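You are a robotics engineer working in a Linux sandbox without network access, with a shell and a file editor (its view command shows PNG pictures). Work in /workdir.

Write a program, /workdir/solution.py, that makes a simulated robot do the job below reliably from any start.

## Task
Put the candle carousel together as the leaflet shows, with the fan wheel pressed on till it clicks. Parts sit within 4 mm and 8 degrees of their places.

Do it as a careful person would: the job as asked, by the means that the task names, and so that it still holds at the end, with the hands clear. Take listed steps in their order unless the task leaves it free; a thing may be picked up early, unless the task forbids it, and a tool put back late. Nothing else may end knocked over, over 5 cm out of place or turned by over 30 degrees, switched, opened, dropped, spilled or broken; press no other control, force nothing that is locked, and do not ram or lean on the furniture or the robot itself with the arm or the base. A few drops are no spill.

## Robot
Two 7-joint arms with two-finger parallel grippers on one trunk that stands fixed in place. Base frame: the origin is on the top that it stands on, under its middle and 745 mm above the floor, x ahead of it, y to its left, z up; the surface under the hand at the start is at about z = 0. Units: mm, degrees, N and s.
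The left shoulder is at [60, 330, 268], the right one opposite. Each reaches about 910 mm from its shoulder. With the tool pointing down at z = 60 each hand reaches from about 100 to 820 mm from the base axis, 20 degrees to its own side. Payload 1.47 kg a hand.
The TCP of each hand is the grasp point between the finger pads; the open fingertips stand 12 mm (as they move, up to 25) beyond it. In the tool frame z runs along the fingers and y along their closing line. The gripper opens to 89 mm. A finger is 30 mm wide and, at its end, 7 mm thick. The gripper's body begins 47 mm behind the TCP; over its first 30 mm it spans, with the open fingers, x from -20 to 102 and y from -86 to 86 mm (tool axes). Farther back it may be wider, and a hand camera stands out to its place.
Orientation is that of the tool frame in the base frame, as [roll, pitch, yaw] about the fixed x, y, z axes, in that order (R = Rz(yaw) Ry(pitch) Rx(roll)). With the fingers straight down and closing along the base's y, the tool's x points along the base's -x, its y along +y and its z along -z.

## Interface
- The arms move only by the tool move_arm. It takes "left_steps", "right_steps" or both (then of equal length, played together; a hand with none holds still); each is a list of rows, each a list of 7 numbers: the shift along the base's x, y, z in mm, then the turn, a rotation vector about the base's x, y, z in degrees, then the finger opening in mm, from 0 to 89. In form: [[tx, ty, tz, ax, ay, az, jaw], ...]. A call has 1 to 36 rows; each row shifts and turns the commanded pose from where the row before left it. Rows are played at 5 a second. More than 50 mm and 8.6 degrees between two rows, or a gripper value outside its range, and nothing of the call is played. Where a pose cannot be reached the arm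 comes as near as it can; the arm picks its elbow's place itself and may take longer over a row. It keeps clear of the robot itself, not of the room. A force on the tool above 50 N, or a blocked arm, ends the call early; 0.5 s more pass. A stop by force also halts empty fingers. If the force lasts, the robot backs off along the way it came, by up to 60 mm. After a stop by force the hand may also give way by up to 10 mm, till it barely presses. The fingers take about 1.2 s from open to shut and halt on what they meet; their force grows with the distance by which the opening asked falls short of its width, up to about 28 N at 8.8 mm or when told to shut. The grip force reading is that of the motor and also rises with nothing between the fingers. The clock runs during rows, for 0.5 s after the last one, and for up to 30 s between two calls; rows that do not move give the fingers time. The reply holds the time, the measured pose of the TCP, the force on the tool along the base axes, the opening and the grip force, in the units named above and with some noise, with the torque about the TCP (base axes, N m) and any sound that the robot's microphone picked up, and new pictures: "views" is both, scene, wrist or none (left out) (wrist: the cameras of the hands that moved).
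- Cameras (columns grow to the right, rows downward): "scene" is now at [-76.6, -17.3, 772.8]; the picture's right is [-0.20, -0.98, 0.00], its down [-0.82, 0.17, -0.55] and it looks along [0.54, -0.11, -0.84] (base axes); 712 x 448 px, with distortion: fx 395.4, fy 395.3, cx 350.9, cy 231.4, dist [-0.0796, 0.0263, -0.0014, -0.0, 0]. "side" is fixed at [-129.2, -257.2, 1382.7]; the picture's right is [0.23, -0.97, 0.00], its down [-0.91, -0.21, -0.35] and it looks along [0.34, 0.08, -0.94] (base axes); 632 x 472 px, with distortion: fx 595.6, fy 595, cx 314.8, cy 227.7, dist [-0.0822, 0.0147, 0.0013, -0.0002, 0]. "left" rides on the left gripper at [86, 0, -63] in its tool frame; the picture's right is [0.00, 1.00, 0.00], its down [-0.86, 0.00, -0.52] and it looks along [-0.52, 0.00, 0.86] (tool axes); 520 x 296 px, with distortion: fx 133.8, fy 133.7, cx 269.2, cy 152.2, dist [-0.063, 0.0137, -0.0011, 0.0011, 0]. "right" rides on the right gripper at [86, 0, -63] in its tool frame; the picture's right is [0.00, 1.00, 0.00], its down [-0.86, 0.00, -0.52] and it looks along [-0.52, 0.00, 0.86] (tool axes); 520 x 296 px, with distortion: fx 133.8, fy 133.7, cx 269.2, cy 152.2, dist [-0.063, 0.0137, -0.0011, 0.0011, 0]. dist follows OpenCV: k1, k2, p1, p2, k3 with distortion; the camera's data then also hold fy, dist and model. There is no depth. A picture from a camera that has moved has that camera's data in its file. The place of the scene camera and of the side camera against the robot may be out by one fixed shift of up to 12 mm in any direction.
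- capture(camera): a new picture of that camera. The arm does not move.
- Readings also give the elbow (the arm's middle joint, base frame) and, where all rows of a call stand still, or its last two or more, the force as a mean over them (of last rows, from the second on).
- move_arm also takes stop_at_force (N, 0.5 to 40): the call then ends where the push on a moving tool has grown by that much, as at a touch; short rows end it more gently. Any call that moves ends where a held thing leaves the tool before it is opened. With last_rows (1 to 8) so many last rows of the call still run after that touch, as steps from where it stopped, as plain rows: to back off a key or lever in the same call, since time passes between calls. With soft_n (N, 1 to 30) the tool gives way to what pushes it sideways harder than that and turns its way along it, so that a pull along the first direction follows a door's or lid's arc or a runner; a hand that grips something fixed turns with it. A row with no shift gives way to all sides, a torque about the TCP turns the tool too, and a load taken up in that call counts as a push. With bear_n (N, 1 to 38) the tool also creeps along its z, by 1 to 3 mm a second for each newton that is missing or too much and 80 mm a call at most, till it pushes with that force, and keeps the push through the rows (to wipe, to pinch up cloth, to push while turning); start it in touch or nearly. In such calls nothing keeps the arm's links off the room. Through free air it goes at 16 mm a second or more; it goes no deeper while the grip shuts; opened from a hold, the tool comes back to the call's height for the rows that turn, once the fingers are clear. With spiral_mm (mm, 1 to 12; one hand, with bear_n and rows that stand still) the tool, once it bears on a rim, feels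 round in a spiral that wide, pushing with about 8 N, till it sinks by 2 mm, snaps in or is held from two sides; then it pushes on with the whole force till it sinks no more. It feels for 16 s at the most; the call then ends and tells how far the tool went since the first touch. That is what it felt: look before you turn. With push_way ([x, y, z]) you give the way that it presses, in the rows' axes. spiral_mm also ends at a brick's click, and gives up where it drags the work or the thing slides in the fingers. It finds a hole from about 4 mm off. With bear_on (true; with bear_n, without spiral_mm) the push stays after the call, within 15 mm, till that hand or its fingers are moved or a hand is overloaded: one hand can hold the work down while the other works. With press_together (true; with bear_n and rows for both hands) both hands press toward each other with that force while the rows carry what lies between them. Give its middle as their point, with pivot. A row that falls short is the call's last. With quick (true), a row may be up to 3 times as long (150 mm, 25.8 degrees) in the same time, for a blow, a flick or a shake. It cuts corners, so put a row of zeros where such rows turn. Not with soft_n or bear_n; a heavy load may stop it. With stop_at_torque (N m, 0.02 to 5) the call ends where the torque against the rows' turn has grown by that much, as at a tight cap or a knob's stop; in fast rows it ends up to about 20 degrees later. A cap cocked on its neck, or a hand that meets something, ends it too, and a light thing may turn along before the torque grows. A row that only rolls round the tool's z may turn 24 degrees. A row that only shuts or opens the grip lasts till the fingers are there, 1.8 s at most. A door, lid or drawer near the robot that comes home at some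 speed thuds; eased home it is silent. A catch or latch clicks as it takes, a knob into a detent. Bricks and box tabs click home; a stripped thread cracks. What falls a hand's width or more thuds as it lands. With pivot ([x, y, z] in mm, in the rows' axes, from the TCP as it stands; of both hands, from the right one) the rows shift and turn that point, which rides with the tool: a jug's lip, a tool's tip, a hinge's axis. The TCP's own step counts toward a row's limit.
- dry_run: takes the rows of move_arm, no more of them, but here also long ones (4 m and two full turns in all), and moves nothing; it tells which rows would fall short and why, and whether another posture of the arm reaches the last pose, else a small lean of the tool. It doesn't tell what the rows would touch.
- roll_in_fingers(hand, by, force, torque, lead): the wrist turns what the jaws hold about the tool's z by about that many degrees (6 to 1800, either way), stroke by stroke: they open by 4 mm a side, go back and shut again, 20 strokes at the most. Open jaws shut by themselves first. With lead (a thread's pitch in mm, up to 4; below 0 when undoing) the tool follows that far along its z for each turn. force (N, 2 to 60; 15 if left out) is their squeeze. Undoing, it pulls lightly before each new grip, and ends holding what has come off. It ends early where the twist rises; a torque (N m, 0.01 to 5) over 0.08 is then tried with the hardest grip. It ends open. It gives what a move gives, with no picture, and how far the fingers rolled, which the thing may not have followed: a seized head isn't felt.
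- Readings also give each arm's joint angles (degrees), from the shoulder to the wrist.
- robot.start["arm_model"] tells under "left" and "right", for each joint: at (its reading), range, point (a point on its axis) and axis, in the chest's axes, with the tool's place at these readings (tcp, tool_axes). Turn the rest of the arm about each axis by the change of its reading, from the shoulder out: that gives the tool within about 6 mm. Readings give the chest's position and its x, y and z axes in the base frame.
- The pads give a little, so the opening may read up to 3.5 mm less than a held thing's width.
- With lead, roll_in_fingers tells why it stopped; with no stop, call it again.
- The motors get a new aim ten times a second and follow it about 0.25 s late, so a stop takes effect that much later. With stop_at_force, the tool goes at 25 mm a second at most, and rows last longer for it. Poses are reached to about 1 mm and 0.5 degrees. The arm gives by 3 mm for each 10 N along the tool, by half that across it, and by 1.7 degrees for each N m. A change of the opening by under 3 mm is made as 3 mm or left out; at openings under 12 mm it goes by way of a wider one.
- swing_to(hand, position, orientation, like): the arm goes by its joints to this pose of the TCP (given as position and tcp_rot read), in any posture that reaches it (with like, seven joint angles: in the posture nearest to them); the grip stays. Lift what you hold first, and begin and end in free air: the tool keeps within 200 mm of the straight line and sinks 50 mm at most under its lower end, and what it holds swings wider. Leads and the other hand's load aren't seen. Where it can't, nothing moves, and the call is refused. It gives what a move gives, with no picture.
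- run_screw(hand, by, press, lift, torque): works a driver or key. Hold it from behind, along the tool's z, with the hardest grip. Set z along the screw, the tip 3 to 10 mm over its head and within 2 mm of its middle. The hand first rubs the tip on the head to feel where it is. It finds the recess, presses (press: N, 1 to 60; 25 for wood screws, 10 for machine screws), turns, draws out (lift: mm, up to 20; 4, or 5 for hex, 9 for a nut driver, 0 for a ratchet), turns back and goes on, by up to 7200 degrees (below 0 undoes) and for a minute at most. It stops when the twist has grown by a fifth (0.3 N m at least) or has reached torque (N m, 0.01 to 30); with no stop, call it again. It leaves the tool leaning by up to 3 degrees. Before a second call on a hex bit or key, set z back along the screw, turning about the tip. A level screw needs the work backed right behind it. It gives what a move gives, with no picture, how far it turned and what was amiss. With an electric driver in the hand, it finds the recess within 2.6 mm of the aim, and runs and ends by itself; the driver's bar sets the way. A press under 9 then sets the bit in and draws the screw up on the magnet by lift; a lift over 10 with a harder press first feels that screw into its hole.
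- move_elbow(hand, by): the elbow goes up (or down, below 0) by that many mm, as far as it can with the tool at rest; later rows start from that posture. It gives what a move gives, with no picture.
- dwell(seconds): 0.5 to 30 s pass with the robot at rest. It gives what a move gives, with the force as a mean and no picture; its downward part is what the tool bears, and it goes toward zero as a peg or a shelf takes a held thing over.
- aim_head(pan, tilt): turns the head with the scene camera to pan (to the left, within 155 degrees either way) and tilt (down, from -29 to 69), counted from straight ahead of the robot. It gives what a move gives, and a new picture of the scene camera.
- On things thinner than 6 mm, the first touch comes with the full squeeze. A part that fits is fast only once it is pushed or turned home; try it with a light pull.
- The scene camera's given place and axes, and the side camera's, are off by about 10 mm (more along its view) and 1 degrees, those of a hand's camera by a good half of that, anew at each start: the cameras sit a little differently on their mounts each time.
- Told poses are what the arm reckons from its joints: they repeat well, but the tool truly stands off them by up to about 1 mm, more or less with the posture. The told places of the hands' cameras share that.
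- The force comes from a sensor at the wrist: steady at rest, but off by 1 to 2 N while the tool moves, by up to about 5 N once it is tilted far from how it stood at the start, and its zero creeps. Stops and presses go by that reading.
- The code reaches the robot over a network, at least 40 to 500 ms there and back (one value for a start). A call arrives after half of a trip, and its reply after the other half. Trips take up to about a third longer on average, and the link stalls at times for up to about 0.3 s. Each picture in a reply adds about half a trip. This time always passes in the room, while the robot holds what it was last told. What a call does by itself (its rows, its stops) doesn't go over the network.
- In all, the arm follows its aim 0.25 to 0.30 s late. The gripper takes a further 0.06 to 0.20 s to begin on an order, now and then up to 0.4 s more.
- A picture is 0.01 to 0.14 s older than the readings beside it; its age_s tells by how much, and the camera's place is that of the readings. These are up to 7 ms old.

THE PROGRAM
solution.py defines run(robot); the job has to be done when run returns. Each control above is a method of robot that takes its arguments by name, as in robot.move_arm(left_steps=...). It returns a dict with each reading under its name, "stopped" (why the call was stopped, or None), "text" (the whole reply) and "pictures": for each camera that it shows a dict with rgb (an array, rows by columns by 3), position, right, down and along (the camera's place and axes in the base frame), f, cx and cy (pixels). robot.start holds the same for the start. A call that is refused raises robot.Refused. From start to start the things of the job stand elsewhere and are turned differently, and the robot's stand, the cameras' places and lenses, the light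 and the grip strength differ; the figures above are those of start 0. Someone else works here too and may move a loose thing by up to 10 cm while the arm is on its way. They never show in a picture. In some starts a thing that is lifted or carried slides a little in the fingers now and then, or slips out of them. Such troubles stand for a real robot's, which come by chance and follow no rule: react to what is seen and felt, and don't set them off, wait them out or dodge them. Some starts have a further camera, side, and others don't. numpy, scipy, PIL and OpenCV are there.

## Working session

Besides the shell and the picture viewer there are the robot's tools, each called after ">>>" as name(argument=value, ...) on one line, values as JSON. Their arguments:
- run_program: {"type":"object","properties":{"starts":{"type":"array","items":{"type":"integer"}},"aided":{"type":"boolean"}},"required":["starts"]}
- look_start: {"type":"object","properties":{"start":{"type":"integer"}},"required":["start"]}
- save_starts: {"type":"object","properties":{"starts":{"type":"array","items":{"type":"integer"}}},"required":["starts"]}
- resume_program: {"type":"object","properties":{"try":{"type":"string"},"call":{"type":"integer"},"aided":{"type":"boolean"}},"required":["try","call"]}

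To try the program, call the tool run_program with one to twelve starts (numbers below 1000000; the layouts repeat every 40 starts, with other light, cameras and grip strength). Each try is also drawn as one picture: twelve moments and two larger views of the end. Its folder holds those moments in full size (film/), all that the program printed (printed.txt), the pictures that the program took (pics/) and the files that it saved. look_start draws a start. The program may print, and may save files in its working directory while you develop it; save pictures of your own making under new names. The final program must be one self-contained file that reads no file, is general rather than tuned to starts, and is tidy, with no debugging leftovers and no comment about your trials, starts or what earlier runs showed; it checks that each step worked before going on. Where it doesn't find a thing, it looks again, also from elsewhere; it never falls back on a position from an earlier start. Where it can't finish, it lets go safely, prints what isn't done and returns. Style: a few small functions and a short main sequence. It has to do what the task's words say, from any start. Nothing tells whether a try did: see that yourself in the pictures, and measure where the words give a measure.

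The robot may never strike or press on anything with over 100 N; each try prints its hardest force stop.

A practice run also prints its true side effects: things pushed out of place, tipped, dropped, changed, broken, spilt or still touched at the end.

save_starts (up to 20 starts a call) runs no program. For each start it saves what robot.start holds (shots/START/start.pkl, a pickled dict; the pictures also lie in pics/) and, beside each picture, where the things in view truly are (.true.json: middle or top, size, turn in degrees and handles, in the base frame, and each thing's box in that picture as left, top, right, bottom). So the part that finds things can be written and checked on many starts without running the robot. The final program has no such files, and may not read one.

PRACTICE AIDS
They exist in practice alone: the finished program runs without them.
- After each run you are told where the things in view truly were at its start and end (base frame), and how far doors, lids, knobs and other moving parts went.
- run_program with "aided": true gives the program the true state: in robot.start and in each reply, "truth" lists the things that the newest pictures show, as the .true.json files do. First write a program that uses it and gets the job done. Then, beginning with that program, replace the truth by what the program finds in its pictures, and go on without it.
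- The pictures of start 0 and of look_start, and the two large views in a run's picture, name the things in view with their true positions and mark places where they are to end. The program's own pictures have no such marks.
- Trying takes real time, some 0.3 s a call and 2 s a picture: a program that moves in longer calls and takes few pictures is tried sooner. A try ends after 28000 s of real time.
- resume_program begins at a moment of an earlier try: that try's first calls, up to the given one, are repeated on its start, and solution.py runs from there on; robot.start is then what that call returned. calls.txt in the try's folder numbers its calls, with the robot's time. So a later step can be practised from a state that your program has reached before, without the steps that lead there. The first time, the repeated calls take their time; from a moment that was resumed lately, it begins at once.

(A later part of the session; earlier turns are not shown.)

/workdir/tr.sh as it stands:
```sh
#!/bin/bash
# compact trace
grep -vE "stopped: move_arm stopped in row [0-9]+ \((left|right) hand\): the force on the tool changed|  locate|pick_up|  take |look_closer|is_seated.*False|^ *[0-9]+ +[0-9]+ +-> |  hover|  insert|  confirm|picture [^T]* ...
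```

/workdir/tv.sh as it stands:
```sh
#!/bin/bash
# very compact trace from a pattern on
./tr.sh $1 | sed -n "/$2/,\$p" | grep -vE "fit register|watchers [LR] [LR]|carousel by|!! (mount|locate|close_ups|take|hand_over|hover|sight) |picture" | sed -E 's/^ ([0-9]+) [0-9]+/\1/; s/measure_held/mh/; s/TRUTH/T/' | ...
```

>>> run_program(starts=[5,9,10,12,13,14,15,16,17,18], aided=true)

```text
start 5: the program ran to its end; ended at 1630 s after 810 calls; force stops 0; side effects: none; picture: runs/026_start5/film.png
truly, at the start (base frame, mm): carousel base middle [318.0, -107.0, 9.0], turned -93.0 degrees; red turntable middle [189.0, 111.0, 77.0], turned -1.0 degrees; wooden fir middle [352.0, 296.0, 31.0], turned 152.0 degrees; wooden snowman middle [546.0, 249.0, 11.0], turned -58.0 degrees; wooden bell middle [401.0, 282.0, 25.0], turned -44.0 degrees; turned post middle [450.0, 175.0, 71.0], turned -90.0 degrees; red candle middle [318.0, 55.0, 41.0], turned -90.0 degrees; turned post middle [420.0, 230.0, 71.0], turned -90.0 degrees; red candle middle [318.0, 115.0, 41.0], turned -90.0 degrees; turned post middle [385.0, 175.0, 71.0], turned -90.0 degrees; red candle middle [318.0, 175.0, 41.0], turned -90.0 degrees; green crown piece middle [297.0, -303.0, 31.0], turned -30.0 degrees; fan vane middle [250.0, -452.0, 29.0], turned 90.0 degrees; fan vane middle [172.0, -451.0, 9.0], turned 76.0 degrees; fan vane middle [333.0, -474.0, 30.0], turned -74.0 degrees; fan vane middle [228.0, -569.0, 9.0], turned -47.0 degrees
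truly, at the end (base frame, mm): carousel base middle [318.0, -107.0, 9.0], turned -93.0 degrees; red turntable middle [318.0, -107.0, 84.0], turned 25.0 degrees; wooden fir middle [331.0, -135.0, 56.0], turned 18.0 degrees; wooden snowman middle [335.0, -82.0, 53.0], turned -21.0 degrees; wooden bell middle [287.0, -105.0, 49.0], turned 98.0 degrees; turned post middle [381.0, -111.0, 68.0], turned -88.0 degrees; red candle middle [235.0, -103.0, 41.0], turned 146.0 degrees; turned post middle [283.0, -161.0, 68.0], turned 157.0 degrees; red candle middle [363.0, -38.0, 41.0], turned -96.0 degrees; turned post middle [289.0, -50.0, 68.0], turned 15.0 degrees; red candle middle [355.0, -181.0, 41.0], turned -126.0 degrees; green crown piece middle [311.0, -95.0, 123.0], turned 27.0 degrees; fan vane middle [313.0, -175.0, 181.0], turned -94.0 degrees; fan vane middle [374.0, -146.0, 181.0], turned -34.0 degrees; fan vane middle [257.0, -137.0, 181.0], turned -154.0 degrees; fan vane middle [379.0, -78.0, 188.0], turned 26.0 degrees
The carousel is complete.
calls 810 pics 170 real 1243 cpu 133 built 19

start 9: the program ran to its end; ended at 1803 s after 955 calls; force stops 0; side effects: none; picture: runs/026_start9/film.png
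truly, at the start (base frame, mm): carousel base middle [281.0, -63.0, 9.0], turned -94.0 degrees; red turntable middle [525.0, 260.0, 80.0], turned -166.0 degrees; wooden fir middle [202.0, 345.0, 31.0], turned -77.0 degrees; wooden snowman middle [143.0, 133.0, 28.0], turned 92.0 degrees; wooden bell middle [124.0, 176.0, 25.0], turned 86.0 degrees; turned post middle [400.0, 225.0, 71.0], turned -90.0 degrees; red candle middle [268.0, 105.0, 41.0], turned -90.0 degrees; turned post middle [370.0, 280.0, 71.0], turned -90.0 degrees; red candle middle [268.0, 165.0, 41.0], turned -90.0 degrees; turned post middle [335.0, 225.0, 71.0], turned -90.0 degrees; red candle middle [268.0, 225.0, 41.0], turned -90.0 degrees; green crown piece middle [247.0, -253.0, 31.0], turned -30.0 degrees; fan vane middle [200.0, -402.0, 29.0], turned 90.0 degrees; fan vane middle [129.0, -459.0, 9.0], turned 79.0 degrees; fan vane middle [288.0, -402.0, 29.0], turned 90.0 degrees; fan vane middle [285.0, -528.0, 9.0], turned -118.0 degrees
truly, at the end (base frame, mm): carousel base middle [281.0, -63.0, 9.0], turned -94.0 degrees; red turntable middle [281.0, -63.0, 84.0], turned 144.0 degrees; wooden fir middle [294.0, -91.0, 56.0], turned -156.0 degrees; wooden snowman middle [299.0, -38.0, 53.0], turned 180.0 degrees; wooden bell middle [250.0, -60.0, 49.0], turned -173.0 degrees; turned post middle [345.0, -67.0, 68.0], turned -89.0 degrees; red candle middle [328.0, 6.0, 41.0], turned -103.0 degrees; turned post middle [254.0, -5.0, 68.0], turned -37.0 degrees; red candle middle [198.0, -56.0, 41.0], turned 143.0 degrees; turned post middle [245.0, -115.0, 68.0], turned 152.0 degrees; red candle middle [317.0, -137.0, 41.0], turned -105.0 degrees; green crown piece middle [275.0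, -50.0, 123.0], turned 26.0 degrees; fan vane middle [277.0, -131.0, 181.0], turned -94.0 degrees; fan vane middle [342.0, -33.0, 181.0], turned 26.0 degrees; fan vane middle [338.0, -101.0, 181.0], turned -34.0 degrees; fan vane middle [287.0, 5.0, 181.0], turned 86.0 degrees
Trouble: the right hand was held up: it fell short
Trouble: the fingers missed the vane: they stood at 14 mm
The carousel is complete.
calls 955 pics 181 real 1440 cpu 143 built 19

start 10: the program ran to its end; ended at 3189 s after 1589 calls; force stops 1, the hardest at 50 N; side effects: none; picture: runs/026_start10/film.png
truly, at the start (base frame, mm): carousel base middle [345.0, -60.0, 9.0], turned -90.0 degrees; red turntable middle [470.0, 130.0, 87.0], turned -90.0 degrees; wooden fir middle [212.0, -64.0, 31.0], turned -88.0 degrees; wooden snowman middle [258.0, 267.0, 28.0], turned -46.0 degrees; wooden bell middle [394.0, 351.0, 25.0], turned 22.0 degrees; turned post middle [500.0, 225.0, 71.0], turned -90.0 degrees; red candle middle [368.0, 105.0, 41.0], turned -90.0 degrees; turned post middle [470.0, 280.0, 71.0], turned -90.0 degrees; red candle middle [368.0, 165.0, 41.0], turned -90.0 degrees; turned post middle [435.0, 225.0, 71.0], turned -90.0 degrees; red candle middle [368.0, 225.0, 41.0], turned -90.0 degrees; green crown piece middle [347.0, -253.0, 31.0], turned -30.0 degrees; fan vane middle [300.0, -402.0, 29.0], turned 90.0 degrees; fan vane middle [344.0, -402.0, 29.0], turned 90.0 degrees; fan vane middle [258.0, -493.0, 9.0], turned 165.0 degrees; fan vane middle [434.0, -429.0, 17.0], turned -8.0 degrees
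truly, at the end (base frame, mm): carousel base middle [358.0, -79.0, 9.0], turned -104.0 degrees; red turntable middle [358.0, -79.0, 84.0], turned 119.0 degrees; wooden fir middle [336.0, -68.0, 57.0], turned 169.0 degrees; wooden snowman middle [357.0, -110.0, 53.0], turned -137.0 degrees; wooden bell middle [385.0, -64.0, 49.0], turned 33.0 degrees; turned post middle [420.0, -95.0, 68.0], turned -100.0 degrees; red candle middle [380.0, -159.0, 41.0], turned -116.0 degrees; turned post middle [340.0, -17.0, 68.0], turned 0.0 degrees; red candle middle [416.0, -19.0, 41.0], turned -110.0 degrees; turned post middle [313.0, -125.0, 68.0], turned 144.0 degrees; red candle middle [276.0, -60.0, 41.0], turned 128.0 degrees; green crown piece middle [354.0, -66.0, 123.0], turned 16.0 degrees; fan vane middle [386.0, -19.0, 180.0], turned 66.0 degrees; fan vane middle [345.0, -129.0, 187.0], turned -90.0 degrees; fan vane middle [274.0, 20.0, 18.0], turned -55.0 degrees; fan vane middle [246.0, -20.0, 18.0], turned 5.0 degrees
Trouble: there is no room to grip the vane
Trouble: the other hand cannot take the vane
Trouble: the vane does not go in
Trouble: the fingers missed the vane: they stood at 24 mm
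Trouble: the left hand was held up: it fell short
Trouble: the left hand was held up: it fell short
Trouble: the vane is not where it was
Trouble: there is no room to grip the vane
Trouble: no free way for the left hand
Trouble: the fingers missed the vane: they stood at 14 mm
Trouble: there is no room to grip the vane
Trouble: no free way for the left hand
Trouble: the vane is not where it was
Trouble: there is no room to grip the vane
Trouble: no free way for the left hand
Trouble: there is no room to grip the vane
Trouble: no vane is to be seen
^^^^^^^^^^^^^^^^^^^^
  File "solution.py", line 1726, in w
    try: r=f(*a,**k)
           ~^^^^^^^^
  File "solution.py", line 941, in travel
    stopped = stopped or arm.swing(posture)
                         ~~~~~~~~~^^^^^^^^^
  File "solution.py", line 754, in swing
    reply = self.robot.swing_to(hand=self.side, position=way[-1, :3, 3].tolist(), orientation=angles.tolist(), like=posture.tolist())
  File "solution.py", line 1704, in f
    if time.time()-Dev.t0>CAP: raise RuntimeError('out of time')
                               ^^^^^^^^^^^^^^^^^^^^^^^^^^^^^^^^^
RuntimeError: out of time

calls 1589 pics 318 real 2401 cpu 326 built 14

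start 12: the program ran to its end; ended at 1920 s after 942 calls; force stops 0; side effects: none; picture: runs/026_start12/film.png
truly, at the start (base frame, mm): carousel base middle [389.0, -60.0, 9.0], turned -88.0 degrees; red turntable middle [470.0, 130.0, 87.0], turned -90.0 degrees; wooden fir middle [552.0, 182.0, 31.0], turned 150.0 degrees; wooden snowman middle [213.0, 5.0, 28.0], turned 154.0 degrees; wooden bell middle [241.0, 73.0, 25.0], turned 19.0 degrees; turned post middle [500.0, 225.0, 71.0], turned -90.0 degrees; red candle middle [368.0, 105.0, 41.0], turned -90.0 degrees; turned post middle [470.0, 280.0, 71.0], turned -90.0 degrees; red candle middle [368.0, 165.0, 41.0], turned -90.0 degrees; turned post middle [435.0, 225.0, 71.0], turned -90.0 degrees; red candle middle [368.0, 225.0, 41.0], turned -90.0 degrees; green crown piece middle [347.0, -253.0, 31.0], turned -30.0 degrees; fan vane middle [300.0, -402.0, 29.0], turned 90.0 degrees; fan vane middle [344.0, -402.0, 29.0], turned 90.0 degrees; fan vane middle [467.0, -476.0, 21.0], turned 95.0 degrees; fan vane middle [376.0, -529.0, 9.0], turned -112.0 degrees
truly, at the end (base frame, mm): carousel base middle [389.0, -59.0, 9.0], turned -88.0 degrees; red turntable middle [389.0, -59.0, 84.0], turned -89.0 degrees; wooden fir middle [405.0, -86.0, 56.0], turned -11.0 degrees; wooden snowman middle [404.0, -32.0, 53.0], turned 151.0 degrees; wooden bell middle [358.0, -60.0, 49.0], turned -58.0 degrees; turned post middle [452.0, -57.0, 68.0], turned -86.0 degrees; red candle middle [432.0, -130.0, 41.0], turned -106.0 degrees; turned post middle [359.0, -116.0, 68.0], turned 148.0 degrees; red candle middle [428.0, 14.0, 41.0], turned -80.0 degrees; turned post middle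 [355.0, -5.0, 68.0], turned 13.0 degrees; red candle middle [305.0, -62.0, 41.0], turned 146.0 degrees; green crown piece middle [381.0, -48.0, 123.0], turned 32.0 degrees; fan vane middle [391.0, -127.0, 181.0], turned -88.0 degrees; fan vane middle [331.0, -95.0, 181.0], turned -148.0 degrees; fan vane middle [329.0, -27.0, 181.0], turned 152.0 degrees; fan vane middle [446.0, -24.0, 181.0], turned 32.0 degrees
Trouble: the fingers missed the vane: they stood at 0 mm
Trouble: the vane slipped out
The carousel is complete.
calls 942 pics 194 real 1415 cpu 158 built 19

start 13: the program ran to its end; ended at 1782 s after 796 calls; force stops 0; side effects: none; picture: runs/026_start13/film.png
truly, at the start (base frame, mm): carousel base middle [341.0, -111.0, 9.0], turned -92.0 degrees; red turntable middle [470.0, 80.0, 87.0], turned -90.0 degrees; wooden fir middle [279.0, 308.0, 31.0], turned 63.0 degrees; wooden snowman middle [220.0, 199.0, 28.0], turned -49.0 degrees; wooden bell middle [403.0, 293.0, 25.0], turned -71.0 degrees; turned post middle [500.0, 175.0, 71.0], turned -90.0 degrees; red candle middle [368.0, 55.0, 41.0], turned -90.0 degrees; turned post middle [470.0, 230.0, 71.0], turned -90.0 degrees; red candle middle [368.0, 115.0, 41.0], turned -90.0 degrees; turned post middle [435.0, 175.0, 71.0], turned -90.0 degrees; red candle middle [368.0, 175.0, 41.0], turned -90.0 degrees; green crown piece middle [347.0, -303.0, 31.0], turned -30.0 degrees; fan vane middle [300.0, -452.0, 29.0], turned 90.0 degrees; fan vane middle [306.0, -560.0, 9.0], turned -172.0 degrees; fan vane middle [388.0, -452.0, 29.0], turned 90.0 degrees; fan vane middle [432.0, -452.0, 29.0], turned 90.0 degrees
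truly, at the end (base frame, mm): carousel base middle [341.0, -112.0, 9.0], turned -92.0 degrees; red turntable middle [341.0, -112.0, 84.0], turned -91.0 degrees; wooden fir middle [356.0, -139.0, 56.0], turned -8.0 degrees; wooden snowman middle [357.0, -85.0, 53.0], turned 67.0 degrees; wooden bell middle [310.0, -111.0, 49.0], turned 78.0 degrees; turned post middle [307.0, -166.0, 68.0], turned -148.0 degrees; red candle middle [386.0, -41.0, 41.0], turned -102.0 degrees; turned post middle [311.0, -55.0, 68.0], turned 9.0 degrees; red candle middle [258.0, -108.0, 41.0], turned 152.0 degrees; turned post middle [405.0, -115.0, 68.0], turned -143.0 degrees; red candle middle [379.0, -185.0, 41.0], turned -106.0 degrees; green crown piece middle [355.0, -112.0, 123.0], turned -92.0 degrees; fan vane middle [399.0, -147.0, 181.0], turned -32.0 degrees; fan vane middle [343.0, -44.0, 181.0], turned 88.0 degrees; fan vane middle [283.0, -76.0, 181.0], turned 148.0 degrees; fan vane middle [281.0, -144.0, 181.0], turned -152.0 degrees
Trouble: the fingers missed the vane: they stood at 14 mm
Trouble: the left hand was held up: it fell short
The carousel is complete.
calls 796 pics 169 real 1310 cpu 131 built 19

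start 14: the program ran to its end; ended at 3264 s after 1720 calls; force stops 0; side effects: none; picture: runs/026_start14/film.png
truly, at the start (base frame, mm): carousel base middle [329.0, -60.0, 9.0], turned -179.0 degrees; red turntable middle [470.0, 130.0, 87.0], turned -90.0 degrees; wooden fir middle [149.0, 111.0, 11.0], turned 70.0 degrees; wooden snowman middle [493.0, 328.0, 28.0], turned 104.0 degrees; wooden bell middle [233.0, 164.0, 10.0], turned -93.0 degrees; turned post middle [500.0, 225.0, 71.0], turned -90.0 degrees; red candle middle [368.0, 105.0, 41.0], turned -90.0 degrees; turned post middle [470.0, 280.0, 71.0], turned -90.0 degrees; red candle middle [368.0, 165.0, 41.0], turned -90.0 degrees; turned post middle [435.0, 225.0, 71.0], turned -90.0 degrees; red candle middle [368.0, 225.0, 41.0], turned -90.0 degrees; green crown piece middle [347.0, -253.0, 31.0], turned -30.0 degrees; fan vane middle [333.0, -493.0, 9.0], turned 178.0 degrees; fan vane middle [211.0, -420.0, 9.0], turned 81.0 degrees; fan vane middle [388.0, -402.0, 29.0], turned 90.0 degrees; fan vane middle [432.0, -402.0, 29.0], turned 90.0 degrees
truly, at the end (base frame, mm): carousel base middle [354.0, -26.0, 9.0], turned -161.0 degrees; red turntable middle [223.0, -344.0, 65.0], turned 3.0 degrees; wooden fir middle [246.0, -123.0, 11.0], turned 173.0 degrees; wooden snowman middle [293.0, -68.0, 28.0], turned 56.0 degrees; wooden bell middle [425.0, -136.0, 10.0], turned 53.0 degrees; turned post middle [438.0, -117.0, 20.0], turned 40.0 degrees; red candle middle [299.0, -89.0, 41.0], turned 173.0 degrees; turned post middle [395.0, 22.0, 68.0], turned -40.0 degrees; red candle middle [326.0, 52.0, 41.0], turned -20.0 degrees; turned post middle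 [357.0, 16.0, 27.0], turned 66.0 degrees; red candle middle [435.0, -41.0, 41.0], turned -86.0 degrees; green crown piece middle [237.0, -355.0, 64.0], turned -139.0 degrees; fan vane middle [388.0, -103.0, 32.0], turned -11.0 degrees; fan vane middle [396.0, -54.0, 28.0], turned -15.0 degrees; fan vane middle [195.0, -462.0, 43.0], turned -142.0 degrees; fan vane middle [267.0, -462.0, 46.0], turned -31.0 degrees
Trouble: the fingers missed the fir: they stood at 30 mm
Trouble: the vane is not where it was
Trouble: no vane is to be seen
Trouble: the fingers missed the vane: they stood at 36 mm
Trouble: no vane is to be seen
Trouble: no vane is to be seen
Trouble: no vane is to be seen
Trouble: no vane is to be seen
Trouble: no vane is to be seen
Trouble: no vane is to be seen
lution.py", line 771, in picture
    return Picture(self.rest(views='wrist')['pictures'][self.side], self)
                   ~~~~~~~~~^^^^^^^^^^^^^^^
  File "solution.py", line 763, in rest
    return self.play(np.zeros((2, 6)), **options)
           ~~~~~~~~~^^^^^^^^^^^^^^^^^^^^^^^^^^^^^
  File "solution.py", line 727, in play
    reply = self.robot.move_arm(**{self.side + '_steps': rows}, **options)
  File "solution.py", line 1704, in f
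    if time.time()-Dev.t0>CAP: raise RuntimeError('out of time')
                               ^^^^^^^^^^^^^^^^^^^^^^^^^^^^^^^^^
RuntimeError: out of time

calls 1720 pics 482 real 2400 cpu 410 built 17

start 15: the program ran to its end; ended at 2919 s after 1531 calls; force stops 1, the hardest at 72 N; side effects: none; picture: runs/026_start15/film.png
truly, at the start (base frame, mm): carousel base middle [343.0, -57.0, 9.0], turned -89.0 degrees; red turntable middle [467.0, 123.0, 87.0], turned -90.0 degrees; wooden fir middle [494.0, -87.0, 31.0], turned 128.0 degrees; wooden snowman middle [238.0, 250.0, 28.0], turned -90.0 degrees; wooden bell middle [229.0, 121.0, 10.0], turned 76.0 degrees; turned post middle [497.0, 218.0, 71.0], turned -90.0 degrees; red candle middle [365.0, 97.0, 41.0], turned -90.0 degrees; turned post middle [467.0, 273.0, 71.0], turned -90.0 degrees; red candle middle [365.0, 157.0, 41.0], turned -90.0 degrees; turned post middle [432.0, 217.0, 71.0], turned -90.0 degrees; red candle middle [365.0, 217.0, 41.0], turned -90.0 degrees; green crown piece middle [347.0, -253.0, 31.0], turned -30.0 degrees; fan vane middle [433.0, -529.0, 9.0], turned -91.0 degrees; fan vane middle [635.0, -386.0, 9.0], turned -14.0 degrees; fan vane middle [345.0, -431.0, 30.0], turned -121.0 degrees; fan vane middle [203.0, -441.0, 9.0], turned -178.0 degrees
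truly, at the end (base frame, mm): carousel base middle [382.0, -34.0, 9.0], turned -52.0 degrees; red turntable middle [389.0, -115.0, 78.0], turned 103.0 degrees; wooden fir middle [354.0, -92.0, 81.0], turned 114.0 degrees; wooden snowman middle [429.0, 49.0, 29.0], turned -134.0 degrees; wooden bell middle [308.0, -47.0, 28.0], turned 43.0 degrees; turned post middle [432.0, 5.0, 68.0], turned -41.0 degrees; red candle middle [459.0, -65.0, 41.0], turned -62.0 degrees; turned post middle [359.0, -187.0, 15.0], turned -152.0 degrees; red candle middle [313.0, -87.0, 42.0], turned -173.0 degrees; turned post middle [322.0, -10.0, 68.0], turned 10.0 degrees; red candle middle [370.0, 48.0, 41.0], turned -15.0 degrees; green crown piece middle [397.0, -110.0, 93.0], turned 100.0 degrees; fan vane middle [506.0, -124.0, 45.0], turned -48.0 degrees; fan vane middle [351.0, -146.0, 5.0], turned -37.0 degrees; fan vane middle [485.0, 8.0, 11.0], turned -80.0 degrees; fan vane middle [354.0, 59.0, 30.0], turned 83.0 degrees
Trouble: the turntable slipped out
Trouble: no snowman is to be seen
Trouble: the vane is not where it was
Trouble: the left hand was held up: it fell short
Trouble: the vane is not where it was
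Trouble: the vane is not where it was
Trouble: the left hand was held up: it fell short
Trouble: the fingers missed the vane: they stood at 24 mm
Trouble: the left hand was held up: it fell short
Trouble: the left hand was held up: it fell short
Trouble: the left hand was held up: it fell short
Trouble: the fingers missed the vane: they stood at 24 mm
Trouble: the left hand was held up: it fell short
Trouble: the left hand was held up: stopped in row 5 (left hand): the force on the tool passed its limit at 72 N (the readings are from after the stop); the commanded pose is now the measured one
Trouble: the left hand was held up: stopped (left hand): the held thing left the tool; the commanded pose is now the measured one
Trouble: the left hand was held up: it fell short
Trouble: the right hand was held up: it fell short
Trouble: the left hand was held up: it fell short
Trouble: no vane is to be seen
^^^^^^^^^^^^^^^^^^^^
  File "solution.py", line 1726, in w
    try: r=f(*a,**k)
           ~^^^^^^^^
  File "solution.py", line 941, in travel
    stopped = stopped or arm.swing(posture)
                         ~~~~~~~~~^^^^^^^^^
  File "solution.py", line 754, in swing
    reply = self.robot.swing_to(hand=self.side, position=way[-1, :3, 3].tolist(), orientation=angles.tolist(), like=posture.tolist())
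  File "solution.py", line 1704, in f
    if time.time()-Dev.t0>CAP: raise RuntimeError('out of time')
                               ^^^^^^^^^^^^^^^^^^^^^^^^^^^^^^^^^
RuntimeError: out of time

calls 1531 pics 332 real 2402 cpu 381 built 16

start 16: the program ran to its end; ended at 1553 s after 807 calls; force stops 0; side effects: none; picture: runs/026_start16/film.png
truly, at the start (base frame, mm): carousel base middle [331.0, -64.0, 9.0], turned -87.0 degrees; red turntable middle [415.0, 424.0, 80.0], turned -86.0 degrees; wooden fir middle [478.0, 48.0, 31.0], turned -120.0 degrees; wooden snowman middle [218.0, 225.0, 11.0], turned -98.0 degrees; wooden bell middle [564.0, 311.0, 25.0], turned 24.0 degrees; turned post middle [500.0, 225.0, 71.0], turned -90.0 degrees; red candle middle [368.0, 105.0, 41.0], turned -90.0 degrees; turned post middle [470.0, 280.0, 71.0], turned -90.0 degrees; red candle middle [368.0, 165.0, 41.0], turned -90.0 degrees; turned post middle [435.0, 225.0, 71.0], turned -90.0 degrees; red candle middle [368.0, 225.0, 41.0], turned -90.0 degrees; green crown piece middle [347.0, -253.0, 31.0], turned -30.0 degrees; fan vane middle [253.0, -417.0, 15.0], turned -25.0 degrees; fan vane middle [344.0, -402.0, 29.0], turned 90.0 degrees; fan vane middle [388.0, -402.0, 29.0], turned 90.0 degrees; fan vane middle [438.0, -522.0, 9.0], turned -147.0 degrees
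truly, at the end (base frame, mm): carousel base middle [332.0, -64.0, 9.0], turned -87.0 degrees; red turntable middle [332.0, -64.0, 84.0], turned 156.0 degrees; wooden fir middle [350.0, -89.0, 56.0], turned -85.0 degrees; wooden snowman middle [344.0, -36.0, 53.0], turned 110.0 degrees; wooden bell middle [301.0, -67.0, 49.0], turned 175.0 degrees; turned post middle [302.0, -122.0, 68.0], turned -140.0 degrees; red candle middle [248.0, -68.0, 41.0], turned 165.0 degrees; turned post middle [297.0, -10.0, 68.0], turned -38.0 degrees; red candle middle [369.0, 10.0, 41.0], turned -82.0 degrees; turned post middle [395.0, -61.0, 68.0], turned -142.0 degrees; red candle middle [377.0, -134.0, 41.0], turned -128.0 degrees; green crown piece middle [324.0, -52.0, 123.0], turned 33.0 degrees; fan vane middle [392.0, -95.0, 181.0], turned -27.0 degrees; fan vane middle [271.0, -34.0, 181.0], turned 153.0 degrees; fan vane middle [336.0, -132.0, 181.0], turned -87.0 degrees; fan vane middle [388.0, -27.0, 181.0], turned 33.0 degrees
Trouble: the other hand cannot take the vane
Trouble: the right hand was held up: it fell short
The carousel is complete.
calls 807 pics 166 real 1248 cpu 127 built 19

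start 17: the program ran to its end; ended at 3365 s after 1795 calls; force stops 0; side effects: none; picture: runs/026_start17/film.png
truly, at the start (base frame, mm): carousel base middle [307.0, -60.0, 9.0], turned -83.0 degrees; red turntable middle [470.0, 130.0, 87.0], turned -90.0 degrees; wooden fir middle [473.0, 357.0, 31.0], turned 53.0 degrees; wooden snowman middle [350.0, 355.0, 28.0], turned -76.0 degrees; wooden bell middle [512.0, 38.0, 25.0], turned 129.0 degrees; turned post middle [500.0, 225.0, 71.0], turned -90.0 degrees; red candle middle [368.0, 105.0, 41.0], turned -90.0 degrees; turned post middle [470.0, 280.0, 71.0], turned -90.0 degrees; red candle middle [368.0, 165.0, 41.0], turned -90.0 degrees; turned post middle [435.0, 225.0, 71.0], turned -90.0 degrees; red candle middle [368.0, 225.0, 41.0], turned -90.0 degrees; green crown piece middle [347.0, -253.0, 31.0], turned -30.0 degrees; fan vane middle [277.0, -389.0, 12.0], turned 177.0 degrees; fan vane middle [435.0, -508.0, 9.0], turned 147.0 degrees; fan vane middle [207.0, -485.0, 11.0], turned 165.0 degrees; fan vane middle [596.0, -442.0, 9.0], turned 51.0 degrees
truly, at the end (base frame, mm): carousel base middle [307.0, -60.0, 9.0], turned -83.0 degrees; red turntable middle [307.0, -60.0, 84.0], turned -83.0 degrees; wooden fir middle [326.0, -84.0, 56.0], turned -22.0 degrees; wooden snowman middle [319.0, -31.0, 53.0], turned -34.0 degrees; wooden bell middle [277.0, -64.0, 49.0], turned 88.0 degrees; turned post middle [282.0, -119.0, 68.0], turned -143.0 degrees; red candle middle [358.0, -126.0, 41.0], turned -108.0 degrees; turned post middle [268.0, -9.0, 68.0], turned 128.0 degrees; red candle middle [339.0, 17.0, 41.0], turned -58.0 degrees; turned post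 middle [371.0, -51.0, 68.0], turned -143.0 degrees; red candle middle [224.0, -71.0, 41.0], turned 126.0 degrees; green crown piece middle [299.0, -49.0, 123.0], turned 37.0 degrees; fan vane middle [245.0, -33.0, 181.0], turned 157.0 degrees; fan vane middle [370.0, -87.0, 181.0], turned -23.0 degrees; fan vane middle [361.0, -19.0, 181.0], turned 37.0 degrees; fan vane middle [299.0, 8.0, 181.0], turned 97.0 degrees
Trouble: no snowman is to be seen
Trouble: the fingers missed the vane: they stood at 0 mm
Trouble: the left hand was held up: it fell short
Trouble: the fingers missed the vane: they stood at 0 mm
Trouble: the fingers missed the vane: they stood at 0 mm
Trouble: no finial is to be seen
Trouble: no finial is to be seen
Trouble: no finial is to be seen
Trouble: no finial is to be seen
Trouble: no finial is to be seen
Trouble: no finial is to be seen
Trouble: no finial is to be seen
Trouble: no finial is to be seen
Trouble: no finial is to be seen
Trouble: no finial is to be seen
Trouble: no finial is to be seen
^^^^^^^^^^^^^^^^^^^^
  File "solution.py", line 1726, in w
    try: r=f(*a,**k)
           ~^^^^^^^^
  File "solution.py", line 941, in travel
    stopped = stopped or arm.swing(posture)
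                         ~~~~~~~~~^^^^^^^^^
  File "solution.py", line 754, in swing
    reply = self.robot.swing_to(hand=self.side, position=way[-1, :3, 3].tolist(), orientation=angles.tolist(), like=posture.tolist())
  File "solution.py", line 1704, in f
    if time.time()-Dev.t0>CAP: raise RuntimeError('out of time')
                               ^^^^^^^^^^^^^^^^^^^^^^^^^^^^^^^^^
RuntimeError: out of time

calls 1795 pics 531 real 2400 cpu 369 built 18

start 18: the program ran to its end; ended at 1817 s after 922 calls; force stops 0; side effects: none; picture: runs/026_start18/film.png
truly, at the start (base frame, mm): carousel base middle [286.0, -53.0, 9.0], turned -85.0 degrees; red turntable middle [478.0, -15.0, 80.0], turned 2.0 degrees; wooden fir middle [582.0, 217.0, 31.0], turned -141.0 degrees; wooden snowman middle [262.0, 329.0, 28.0], turned 62.0 degrees; wooden bell middle [366.0, 352.0, 10.0], turned -48.0 degrees; turned post middle [500.0, 225.0, 71.0], turned -90.0 degrees; red candle middle [368.0, 105.0, 41.0], turned -90.0 degrees; turned post middle [470.0, 280.0, 71.0], turned -90.0 degrees; red candle middle [368.0, 165.0, 41.0], turned -90.0 degrees; turned post middle [435.0, 225.0, 71.0], turned -90.0 degrees; red candle middle [368.0, 225.0, 41.0], turned -90.0 degrees; green crown piece middle [340.0, -274.0, 31.0], turned -36.0 degrees; fan vane middle [278.0, -418.0, 29.0], turned 84.0 degrees; fan vane middle [322.0, -423.0, 29.0], turned 84.0 degrees; fan vane middle [203.0, -471.0, 6.0], turned -120.0 degrees; fan vane middle [410.0, -431.0, 29.0], turned 84.0 degrees
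truly, at the end (base frame, mm): carousel base middle [286.0, -53.0, 9.0], turned -85.0 degrees; red turntable middle [287.0, -53.0, 84.0], turned 34.0 degrees; wooden fir middle [304.0, -79.0, 56.0], turned 99.0 degrees; wooden snowman middle [300.0, -26.0, 53.0], turned 81.0 degrees; wooden bell middle [256.0, -56.0, 49.0], turned 36.0 degrees; turned post middle [259.0, -112.0, 68.0], turned -142.0 degrees; red candle middle [334.0, -122.0, 41.0], turned -95.0 degrees; turned post middle [350.0, -48.0, 68.0], turned -148.0 degrees; red candle middle [321.0, 22.0, 41.0], turned -86.0 degrees; turned post middle [250.0, -1.0, 68.0], turned 119.0 degrees; red candle middle [203.0, -61.0, 41.0], turned 112.0 degrees; green crown piece middle [279.0, -42.0, 123.0], turned 35.0 degrees; fan vane middle [225.0, -25.0, 181.0], turned 155.0 degrees; fan vane middle [231.0, -92.0, 181.0], turned -145.0 degrees; fan vane middle [203.0, -471.0, 6.0], turned -120.0 degrees; fan vane middle [293.0, -121.0, 181.0], turned -85.0 degrees
Trouble: the left hand was held up: it fell short
Trouble: there is no room to grip the vane
Trouble: there is no room to grip the vane
Trouble: there is no room to grip the vane
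Trouble: there is no room to grip the vane
Trouble: there is no room to grip the vane
Trouble: there is no room to grip the vane
Trouble: there is no room to grip the vane
Trouble: there is no room to grip the vane
Trouble: there is no room to grip the vane
Trouble: there is no room to grip the vane
Trouble: there is no room to grip the vane
Trouble: there is no room to grip the vane
Trouble: there is no room to grip the vane
Trouble: there is no room to grip the vane
Trouble: there is no room to grip the vane
Trouble: there is no room to grip the vane
Trouble: there is no room to grip the vane
Trouble: there is no room to grip the vane
Trouble: there is no room to grip the vane
Trouble: there is no room to grip the vane
Trouble: there is no room to grip the vane
Trouble: there is no room to grip the vane
Not done: vane, finial
calls 922 pics 198 real 1433 cpu 230 built 17
```

```bash
cd /workdir; grep -h SHORT runs/026_start{9,13,16,17,18}/trace.txt | sed -E 's/ +/ /g' | cut -c1-420 | head -14; echo; ./tv.sh 026_start5 "mount vane" | grep -v REFUSED | cut -c1-135 | tail -52
```

```text
 131 320 SHORT L [-0.4 0.8 -4.1 -0.2 -0.1 0. ] [60.1 38. 2. 87.4 -2.3 84.3 -1.7] 'clock: 304.0\nleft_position: [297.6, -98.2, 78.9]\nleft_tcp_rot: [179.8, 29.7, -64.6]\nleft_wrist_force: [-0.3, 0.1, -0.3]\nleft_moment: [-0.03, -0.03, -0.02]\nleft_gripper_width: 21.6\nleft_gripper_force: 27.7\nleft_joint angles: [60.1, 38.0, 2.0, 87.4, -2.3, 84.3, '
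 256 470 SHORT R [15.7 -5.6 7.3 0.3 0. -1.3] [62.1 28.5 19.2 95.9 -8.5 77.1 5.4] 'clock: 505.6\nleft_position: [270.3, 369.9, 399.6]\nleft_tcp_rot: [179.8, 0.1, -0.3]\nleft_wrist_force: [0.0, 0.2, 0.4]\nleft_moment: [-0.05, -0.01, 0.0]\nleft_gripper_width: 32.4\nleft_gripper_force: 0.0\nleft_joint angles: [-10.1, -47.9, -0.4, 126.6, -0.2, 101.4, -'
 257 471 SHORT R [16. -5.8 18.5 0.3 0. -1.4] [62. 28.4 19.2 95.9 -8.5 77.1 5.4] 'clock: 506.5\nleft_position: [270.3, 369.9, 399.6]\nleft_tcp_rot: [179.8, 0.1, -0.3]\nleft_wrist_force: [0.0, 0.0, 0.5]\nleft_moment: [-0.03, -0.01, 0.0]\nleft_gripper_width: 32.4\nleft_gripper_force: 0.0\nleft_joint angles: [-10.1, -47.9, -0.4, 126.6, -0.2, 101.4, -'
 340 591 SHORT R [-0.9 -0.5 -6.9 0.1 -0.2 0.1] [ 65.4 -3.9 0.6 151.6 -29.8 41.6 -51. ] 'clock: 660.8\nleft_position: [322.6, 68.1, 220.5]\nleft_tcp_rot: [179.9, 44.9, 60.0]\nleft_wrist_force: [0.3, 0.1, 0.1]\nleft_mean force: [0.39, 0.02, 0.08]\nleft_moment: [-0.04, 0.01, -0.01]\nleft_gripper_width: 27.2\nleft_gripper_force: 0.0\nleft_joint angles: [18.0'
 648 985 SHORT R [ -2. -2.5 -10.1 -0.2 0.2 0.1] [ 41.2 -23.5 8.3 143.1 3.8 60.5 -43.1] 'clock: 1230.6\nleft_position: [270.5, 370.0, 400.3]\nleft_tcp_rot: [-180.0, 0.0, 0.1]\nleft_wrist_force: [-0.2, 0.4, 0.3]\nleft_moment: [-0.09, -0.05, 0.02]\nleft_gripper_width: 70.4\nleft_gripper_force: 0.2\nleft_joint angles: [-10.1, -47.8, -0.3, 126.5, -0.2, 101.4'
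 162 369 SHORT L [ 0.4 0.3 -6. -0.2 -0.1 -0. ] [ 42.2 18.5 2.8 123.9 46.1 40.5 66. ] 'clock: 407.1\nleft_position: [362.1, -77.9, 75.7]\nleft_tcp_rot: [-180.0, 29.6, 57.9]\nleft_wrist_force: [1.1, 0.0, 3.1]\nleft_mean force: [0.49, 1.27, 3.23]\nleft_moment: [0.01, 0.01, 0.01]\nleft_gripper_width: 17.5\nleft_gripper_force: 27.6\nleft_joint angles: [42.2'
 380 693 SHORT L [ -0.5 0. -11.4 0.2 -0.1 -0.1] [56.2 43.7 3.2 77.9 -3. 67.9 -2.4] 'clock: 879.1\nleft_position: [379.8, -186.6, 74.7]\nleft_tcp_rot: [179.9, 9.4, -62.5]\nleft_wrist_force: [0.2, 1.6, 5.2]\nleft_mean force: [0.76, 1.21, 2.7]\nleft_moment: [0.22, 0.14, 0.03]\nleft_gripper_width: 13.7\nleft_gripper_force: 27.7\nleft_joint angles: [56.2,'
 382 696 SHORT L [-1. 0.6 -3.9 -0.2 -0.1 0. ] [56.2 42.2 3.6 71.5 -3. 75.6 -2.4] 'clock: 883.7\nleft_position: [383.2, -194.3, 127.4]\nleft_tcp_rot: [179.9, 9.2, -62.5]\nleft_wrist_force: [0.5, -0.4, -0.1]\nleft_moment: [0.06, 0.08, 0.02]\nleft_gripper_width: 23.6\nleft_gripper_force: 0.0\nleft_joint angles: [56.2, 42.2, 3.6, 71.5, -3.0, 75.6, -2.'
 414 738 SHORT R [ 0.1 0.3 -11.3 0.2 -0.2 0. ] [ 43.4 13.3 -0.9 126.3 -2.7 49.5 -12.9] 'clock: 951.0\nleft_position: [376.4, 104.8, 206.5]\nleft_tcp_rot: [179.8, 44.9, 93.9]\nleft_wrist_force: [0.0, -0.2, 0.2]\nleft_mean force: [-0.02, -0.16, 0.18]\nleft_moment: [0.05, 0.0, 0.03]\nleft_gripper_width: 23.6\nleft_gripper_force: 0.1\nleft_joint angles: [16.'
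 478 824 SHORT R [-0.4 0.1 -4.1 0.2 -0.1 -0. ] [ 37. -22.3 0.7 139.1 0.5 62.9 -20.9] 'clock: 1089.5\nleft_position: [311.9, 12.8, 348.4]\nleft_tcp_rot: [179.9, 44.9, 102.8]\nleft_wrist_force: [-0.1, 0.0, 0.3]\nleft_moment: [0.04, 0.0, 0.03]\nleft_gripper_width: 23.6\nleft_gripper_force: 0.2\nleft_joint angles: [25.4, -42.1, 12.9, 147.1, 51.1, 47.5, 11'
 499 857 SHORT L [ -2.2 2.6 -12.3 0.2 0.1 -0.1] [ 53.4 10.8 4.4 107.6 -0.9 61.9 -32. ] 'clock: 1127.7\nleft_position: [339.2, -108.3, 205.0]\nleft_tcp_rot: [179.9, 0.2, -90.1]\nleft_wrist_force: [0.5, -0.4, 0.3]\nleft_moment: [0.06, 0.07, 0.0]\nleft_gripper_width: 0.0\nleft_gripper_force: 22.2\nleft_joint angles: [53.4, 10.8, 4.4, 107.6, -0.9, 61.9, -32'
 633 1059 SHORT R [ 0.9 -0.3 5.6 -0.1 0.1 -0.1] [ -4. 29.5 -2. 111.7 -5.1 39.7 89. ] 'clock: 1422.2\nleft_position: [270.4, 317.0, 400.4]\nleft_tcp_rot: [-179.9, -0.1, 0.0]\nleft_wrist_force: [0.4, 0.1, 0.4]\nleft_mean force: [0.48, 0.1, 0.36]\nleft_moment: [-0.02, 0.05, 0.01]\nleft_gripper_width: 0.0\nleft_gripper_force: 22.9\nleft_joint angles: [3.2,'
 635 1061 SHORT R [-1.7 0.2 -5.7 -0. 0.1 -0.1] [ -3.5 24.6 -2.1 111.4 -4.7 44.9 88.8] 'clock: 1426.4\nleft_position: [270.5, 317.0, 400.4]\nleft_tcp_rot: [-179.9, -0.1, 0.0]\nleft_wrist_force: [0.5, 0.0, 0.4]\nleft_moment: [0.01, 0.06, 0.0]\nleft_gripper_width: 0.0\nleft_gripper_force: 22.3\nleft_joint angles: [3.2, -48.6, 0.2, 126.8, 0.1, 101.7, 3.4]\n'
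 641 1069 SHORT R [ -0.1 0.7 -10.8 0.1 0.1 -0. ] [ -8.2 36.5 -0.2 100.4 0.4 43.4 36.3] 'clock: 1441.1\nleft_position: [270.5, 317.0, 400.4]\nleft_tcp_rot: [-179.9, -0.1, 0.0]\nleft_wrist_force: [0.4, 0.1, 0.3]\nleft_moment: [-0.02, 0.05, 0.01]\nleft_gripper_width: 0.0\nleft_gripper_force: 23.1\nleft_joint angles: [3.2, -48.6, 0.2, 126.8, 0.1, 101.7, 3.4'

579 fit take [0.5 0.9 0. 0. 0. 0.1] 0.75
582 hold R w9.9 [-0.9 0.5 0. 0. 0. 0.1] 
590 hold R w9.9 [0.1 0. 0.8 0. 0.2 0.1] 
mh-> 1.31 596 seen vane[301.2 -96. 169.3 0. 0. 145.6] s0.50
596 SEATED
596 mount vane
606 seen vane[524.5 -542.4 3.2 -76.6 -4.2 61.1] s0.98
606 plan -> cost 7.4 w22 tip[-10. 3.7 11. ] z[0. 1. 0.] lean 4 R
612 fit take [1.2 0.9 0. 0. 0. 0.1] 0.60
615 hold R w23.6 [-1.4 0.7 0.5 12. 0. 0.1] 
616 hand_over R vane
624 hold R w23.6 [-0.1 0.5 -1.8 0.1 -1. 0.2] 
mh-> 624 fit take [-0.8 0.3 0.6 2.6 0.4 1.1] 0.29
627 hold L w11.0 [0.6 0.2 0.8 -2.1 -1.6 0.5] 
639 hold L w9.9 [0.7 0.7 0.5 0.1 2.3 0. ] 
mh-> 1.02 645 seen vane[319.2 -87.8 169.1 0. 0. 85.2] s0.62
645 SEATED
645 mount vane
655 seen vane[208.1 -519.4 10.8 102.9 -3.5 -46. ] s0.71
655 plan -> cost 8.7 w2 tip[85. 2.6 17.5] z[0. 0.9 0.5] lean 19 R
660 fit take [-1.3 1. 0. 0. 0. 0.5] 0.52
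663 hold R w1.5 [-1.6 0.6 1. -24. 0.3 0.5] T [3.8 5.1 -5. ] tilt 97/79
664 hand_over R vane
674 hold R w1.5 [1.7 -1.3 -2.2 0.1 1.1 0.2] T [0.2 5.8 -2.9] tilt 138/39
mh-> 674 fit take [-0.5 0.3 0.2 0.5 0. 0.3] 0.44
677 hold L w9.9 [-0.6 0.4 0.8 0.6 0.3 0.2] T [-0.9 0.1 -7.9] tilt 138/40
688 hold L w9.9 [0.5 0. 0.5 0. 0.4 0.1] T [-1.1 0.7 -7. ] tilt 179/0
mh-> 0.75 694 seen vane[335.5 -99.3 168.4 0. 0. 25.6] s0.53
694 SEATED
694 mount vane
705 seen vane[171.4 -499.7 4. -74.6 -4.2 76.2] s0.80
705 plan -> cost 7.1 w2 tip[85. -2.6 14.5] z[0. 0.9 0.5] lean 34 R
710 fit take [0.9 0.1 0. 0. 0.1 0.4] 0.37
713 hold R w1.5 [-0.1 0.5 -1. 12.1 0.2 0.2] T [0.6 0.1 0.6] tilt 82/87
714 hand_over R vane
722 hold R w1.5 [-0.3 0.7 0.3 0.3 0.4 0.3] T [-0.3 0.4 0.1] tilt 68/70
mh-> 722 fit take [0.1 0.1 0.1 1.6 0.5 0.6] 0.46
725 hold L w9.9 [0.6 0.3 0.1 -1.8 0.1 0.1] T [-0.9 0.5 0.2] tilt 68/69
764 hold L w9.9 [-0.7 0. 0.2 0.1 0.1 0.1] T [-0.6 0.3 0.5] tilt 0/0
mh-> 0.28 770 seen vane[334.2 -118.9 168.1 0. 0. -34.5] s0.58
770 SEATED
770 mount finial
779 seen finial[278.2 292.6 0.2 0. 0. 148. ] s1.01
779 plan -> cost 4.5 w17 tip[-12.7 0. 30.1] z[-0.5 0. 0.9] lean 30 L
784 fit take [0.3 0.4 0. 0. 0. 0. ] 0.58
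787 hold L w17.5 [-0.1 0.4 0. -82.9 0.5 -144.8] 
796 hold L w17.5 [-0.3 0.2 0.1 0.1 0. 0.1] 
mh-> 0.12 802 seen finial[317.6 -107.1 169.6 0. 0. -28.1] s0.31
802 mount finial
809 find finial vane-> finial[317.7 -115.7 168. -7.7 8. 38.3] s0.35
809 seen finial[318.3 -107.4 169.2 0. 0. -33.9] s0.38
809 SEATED
```

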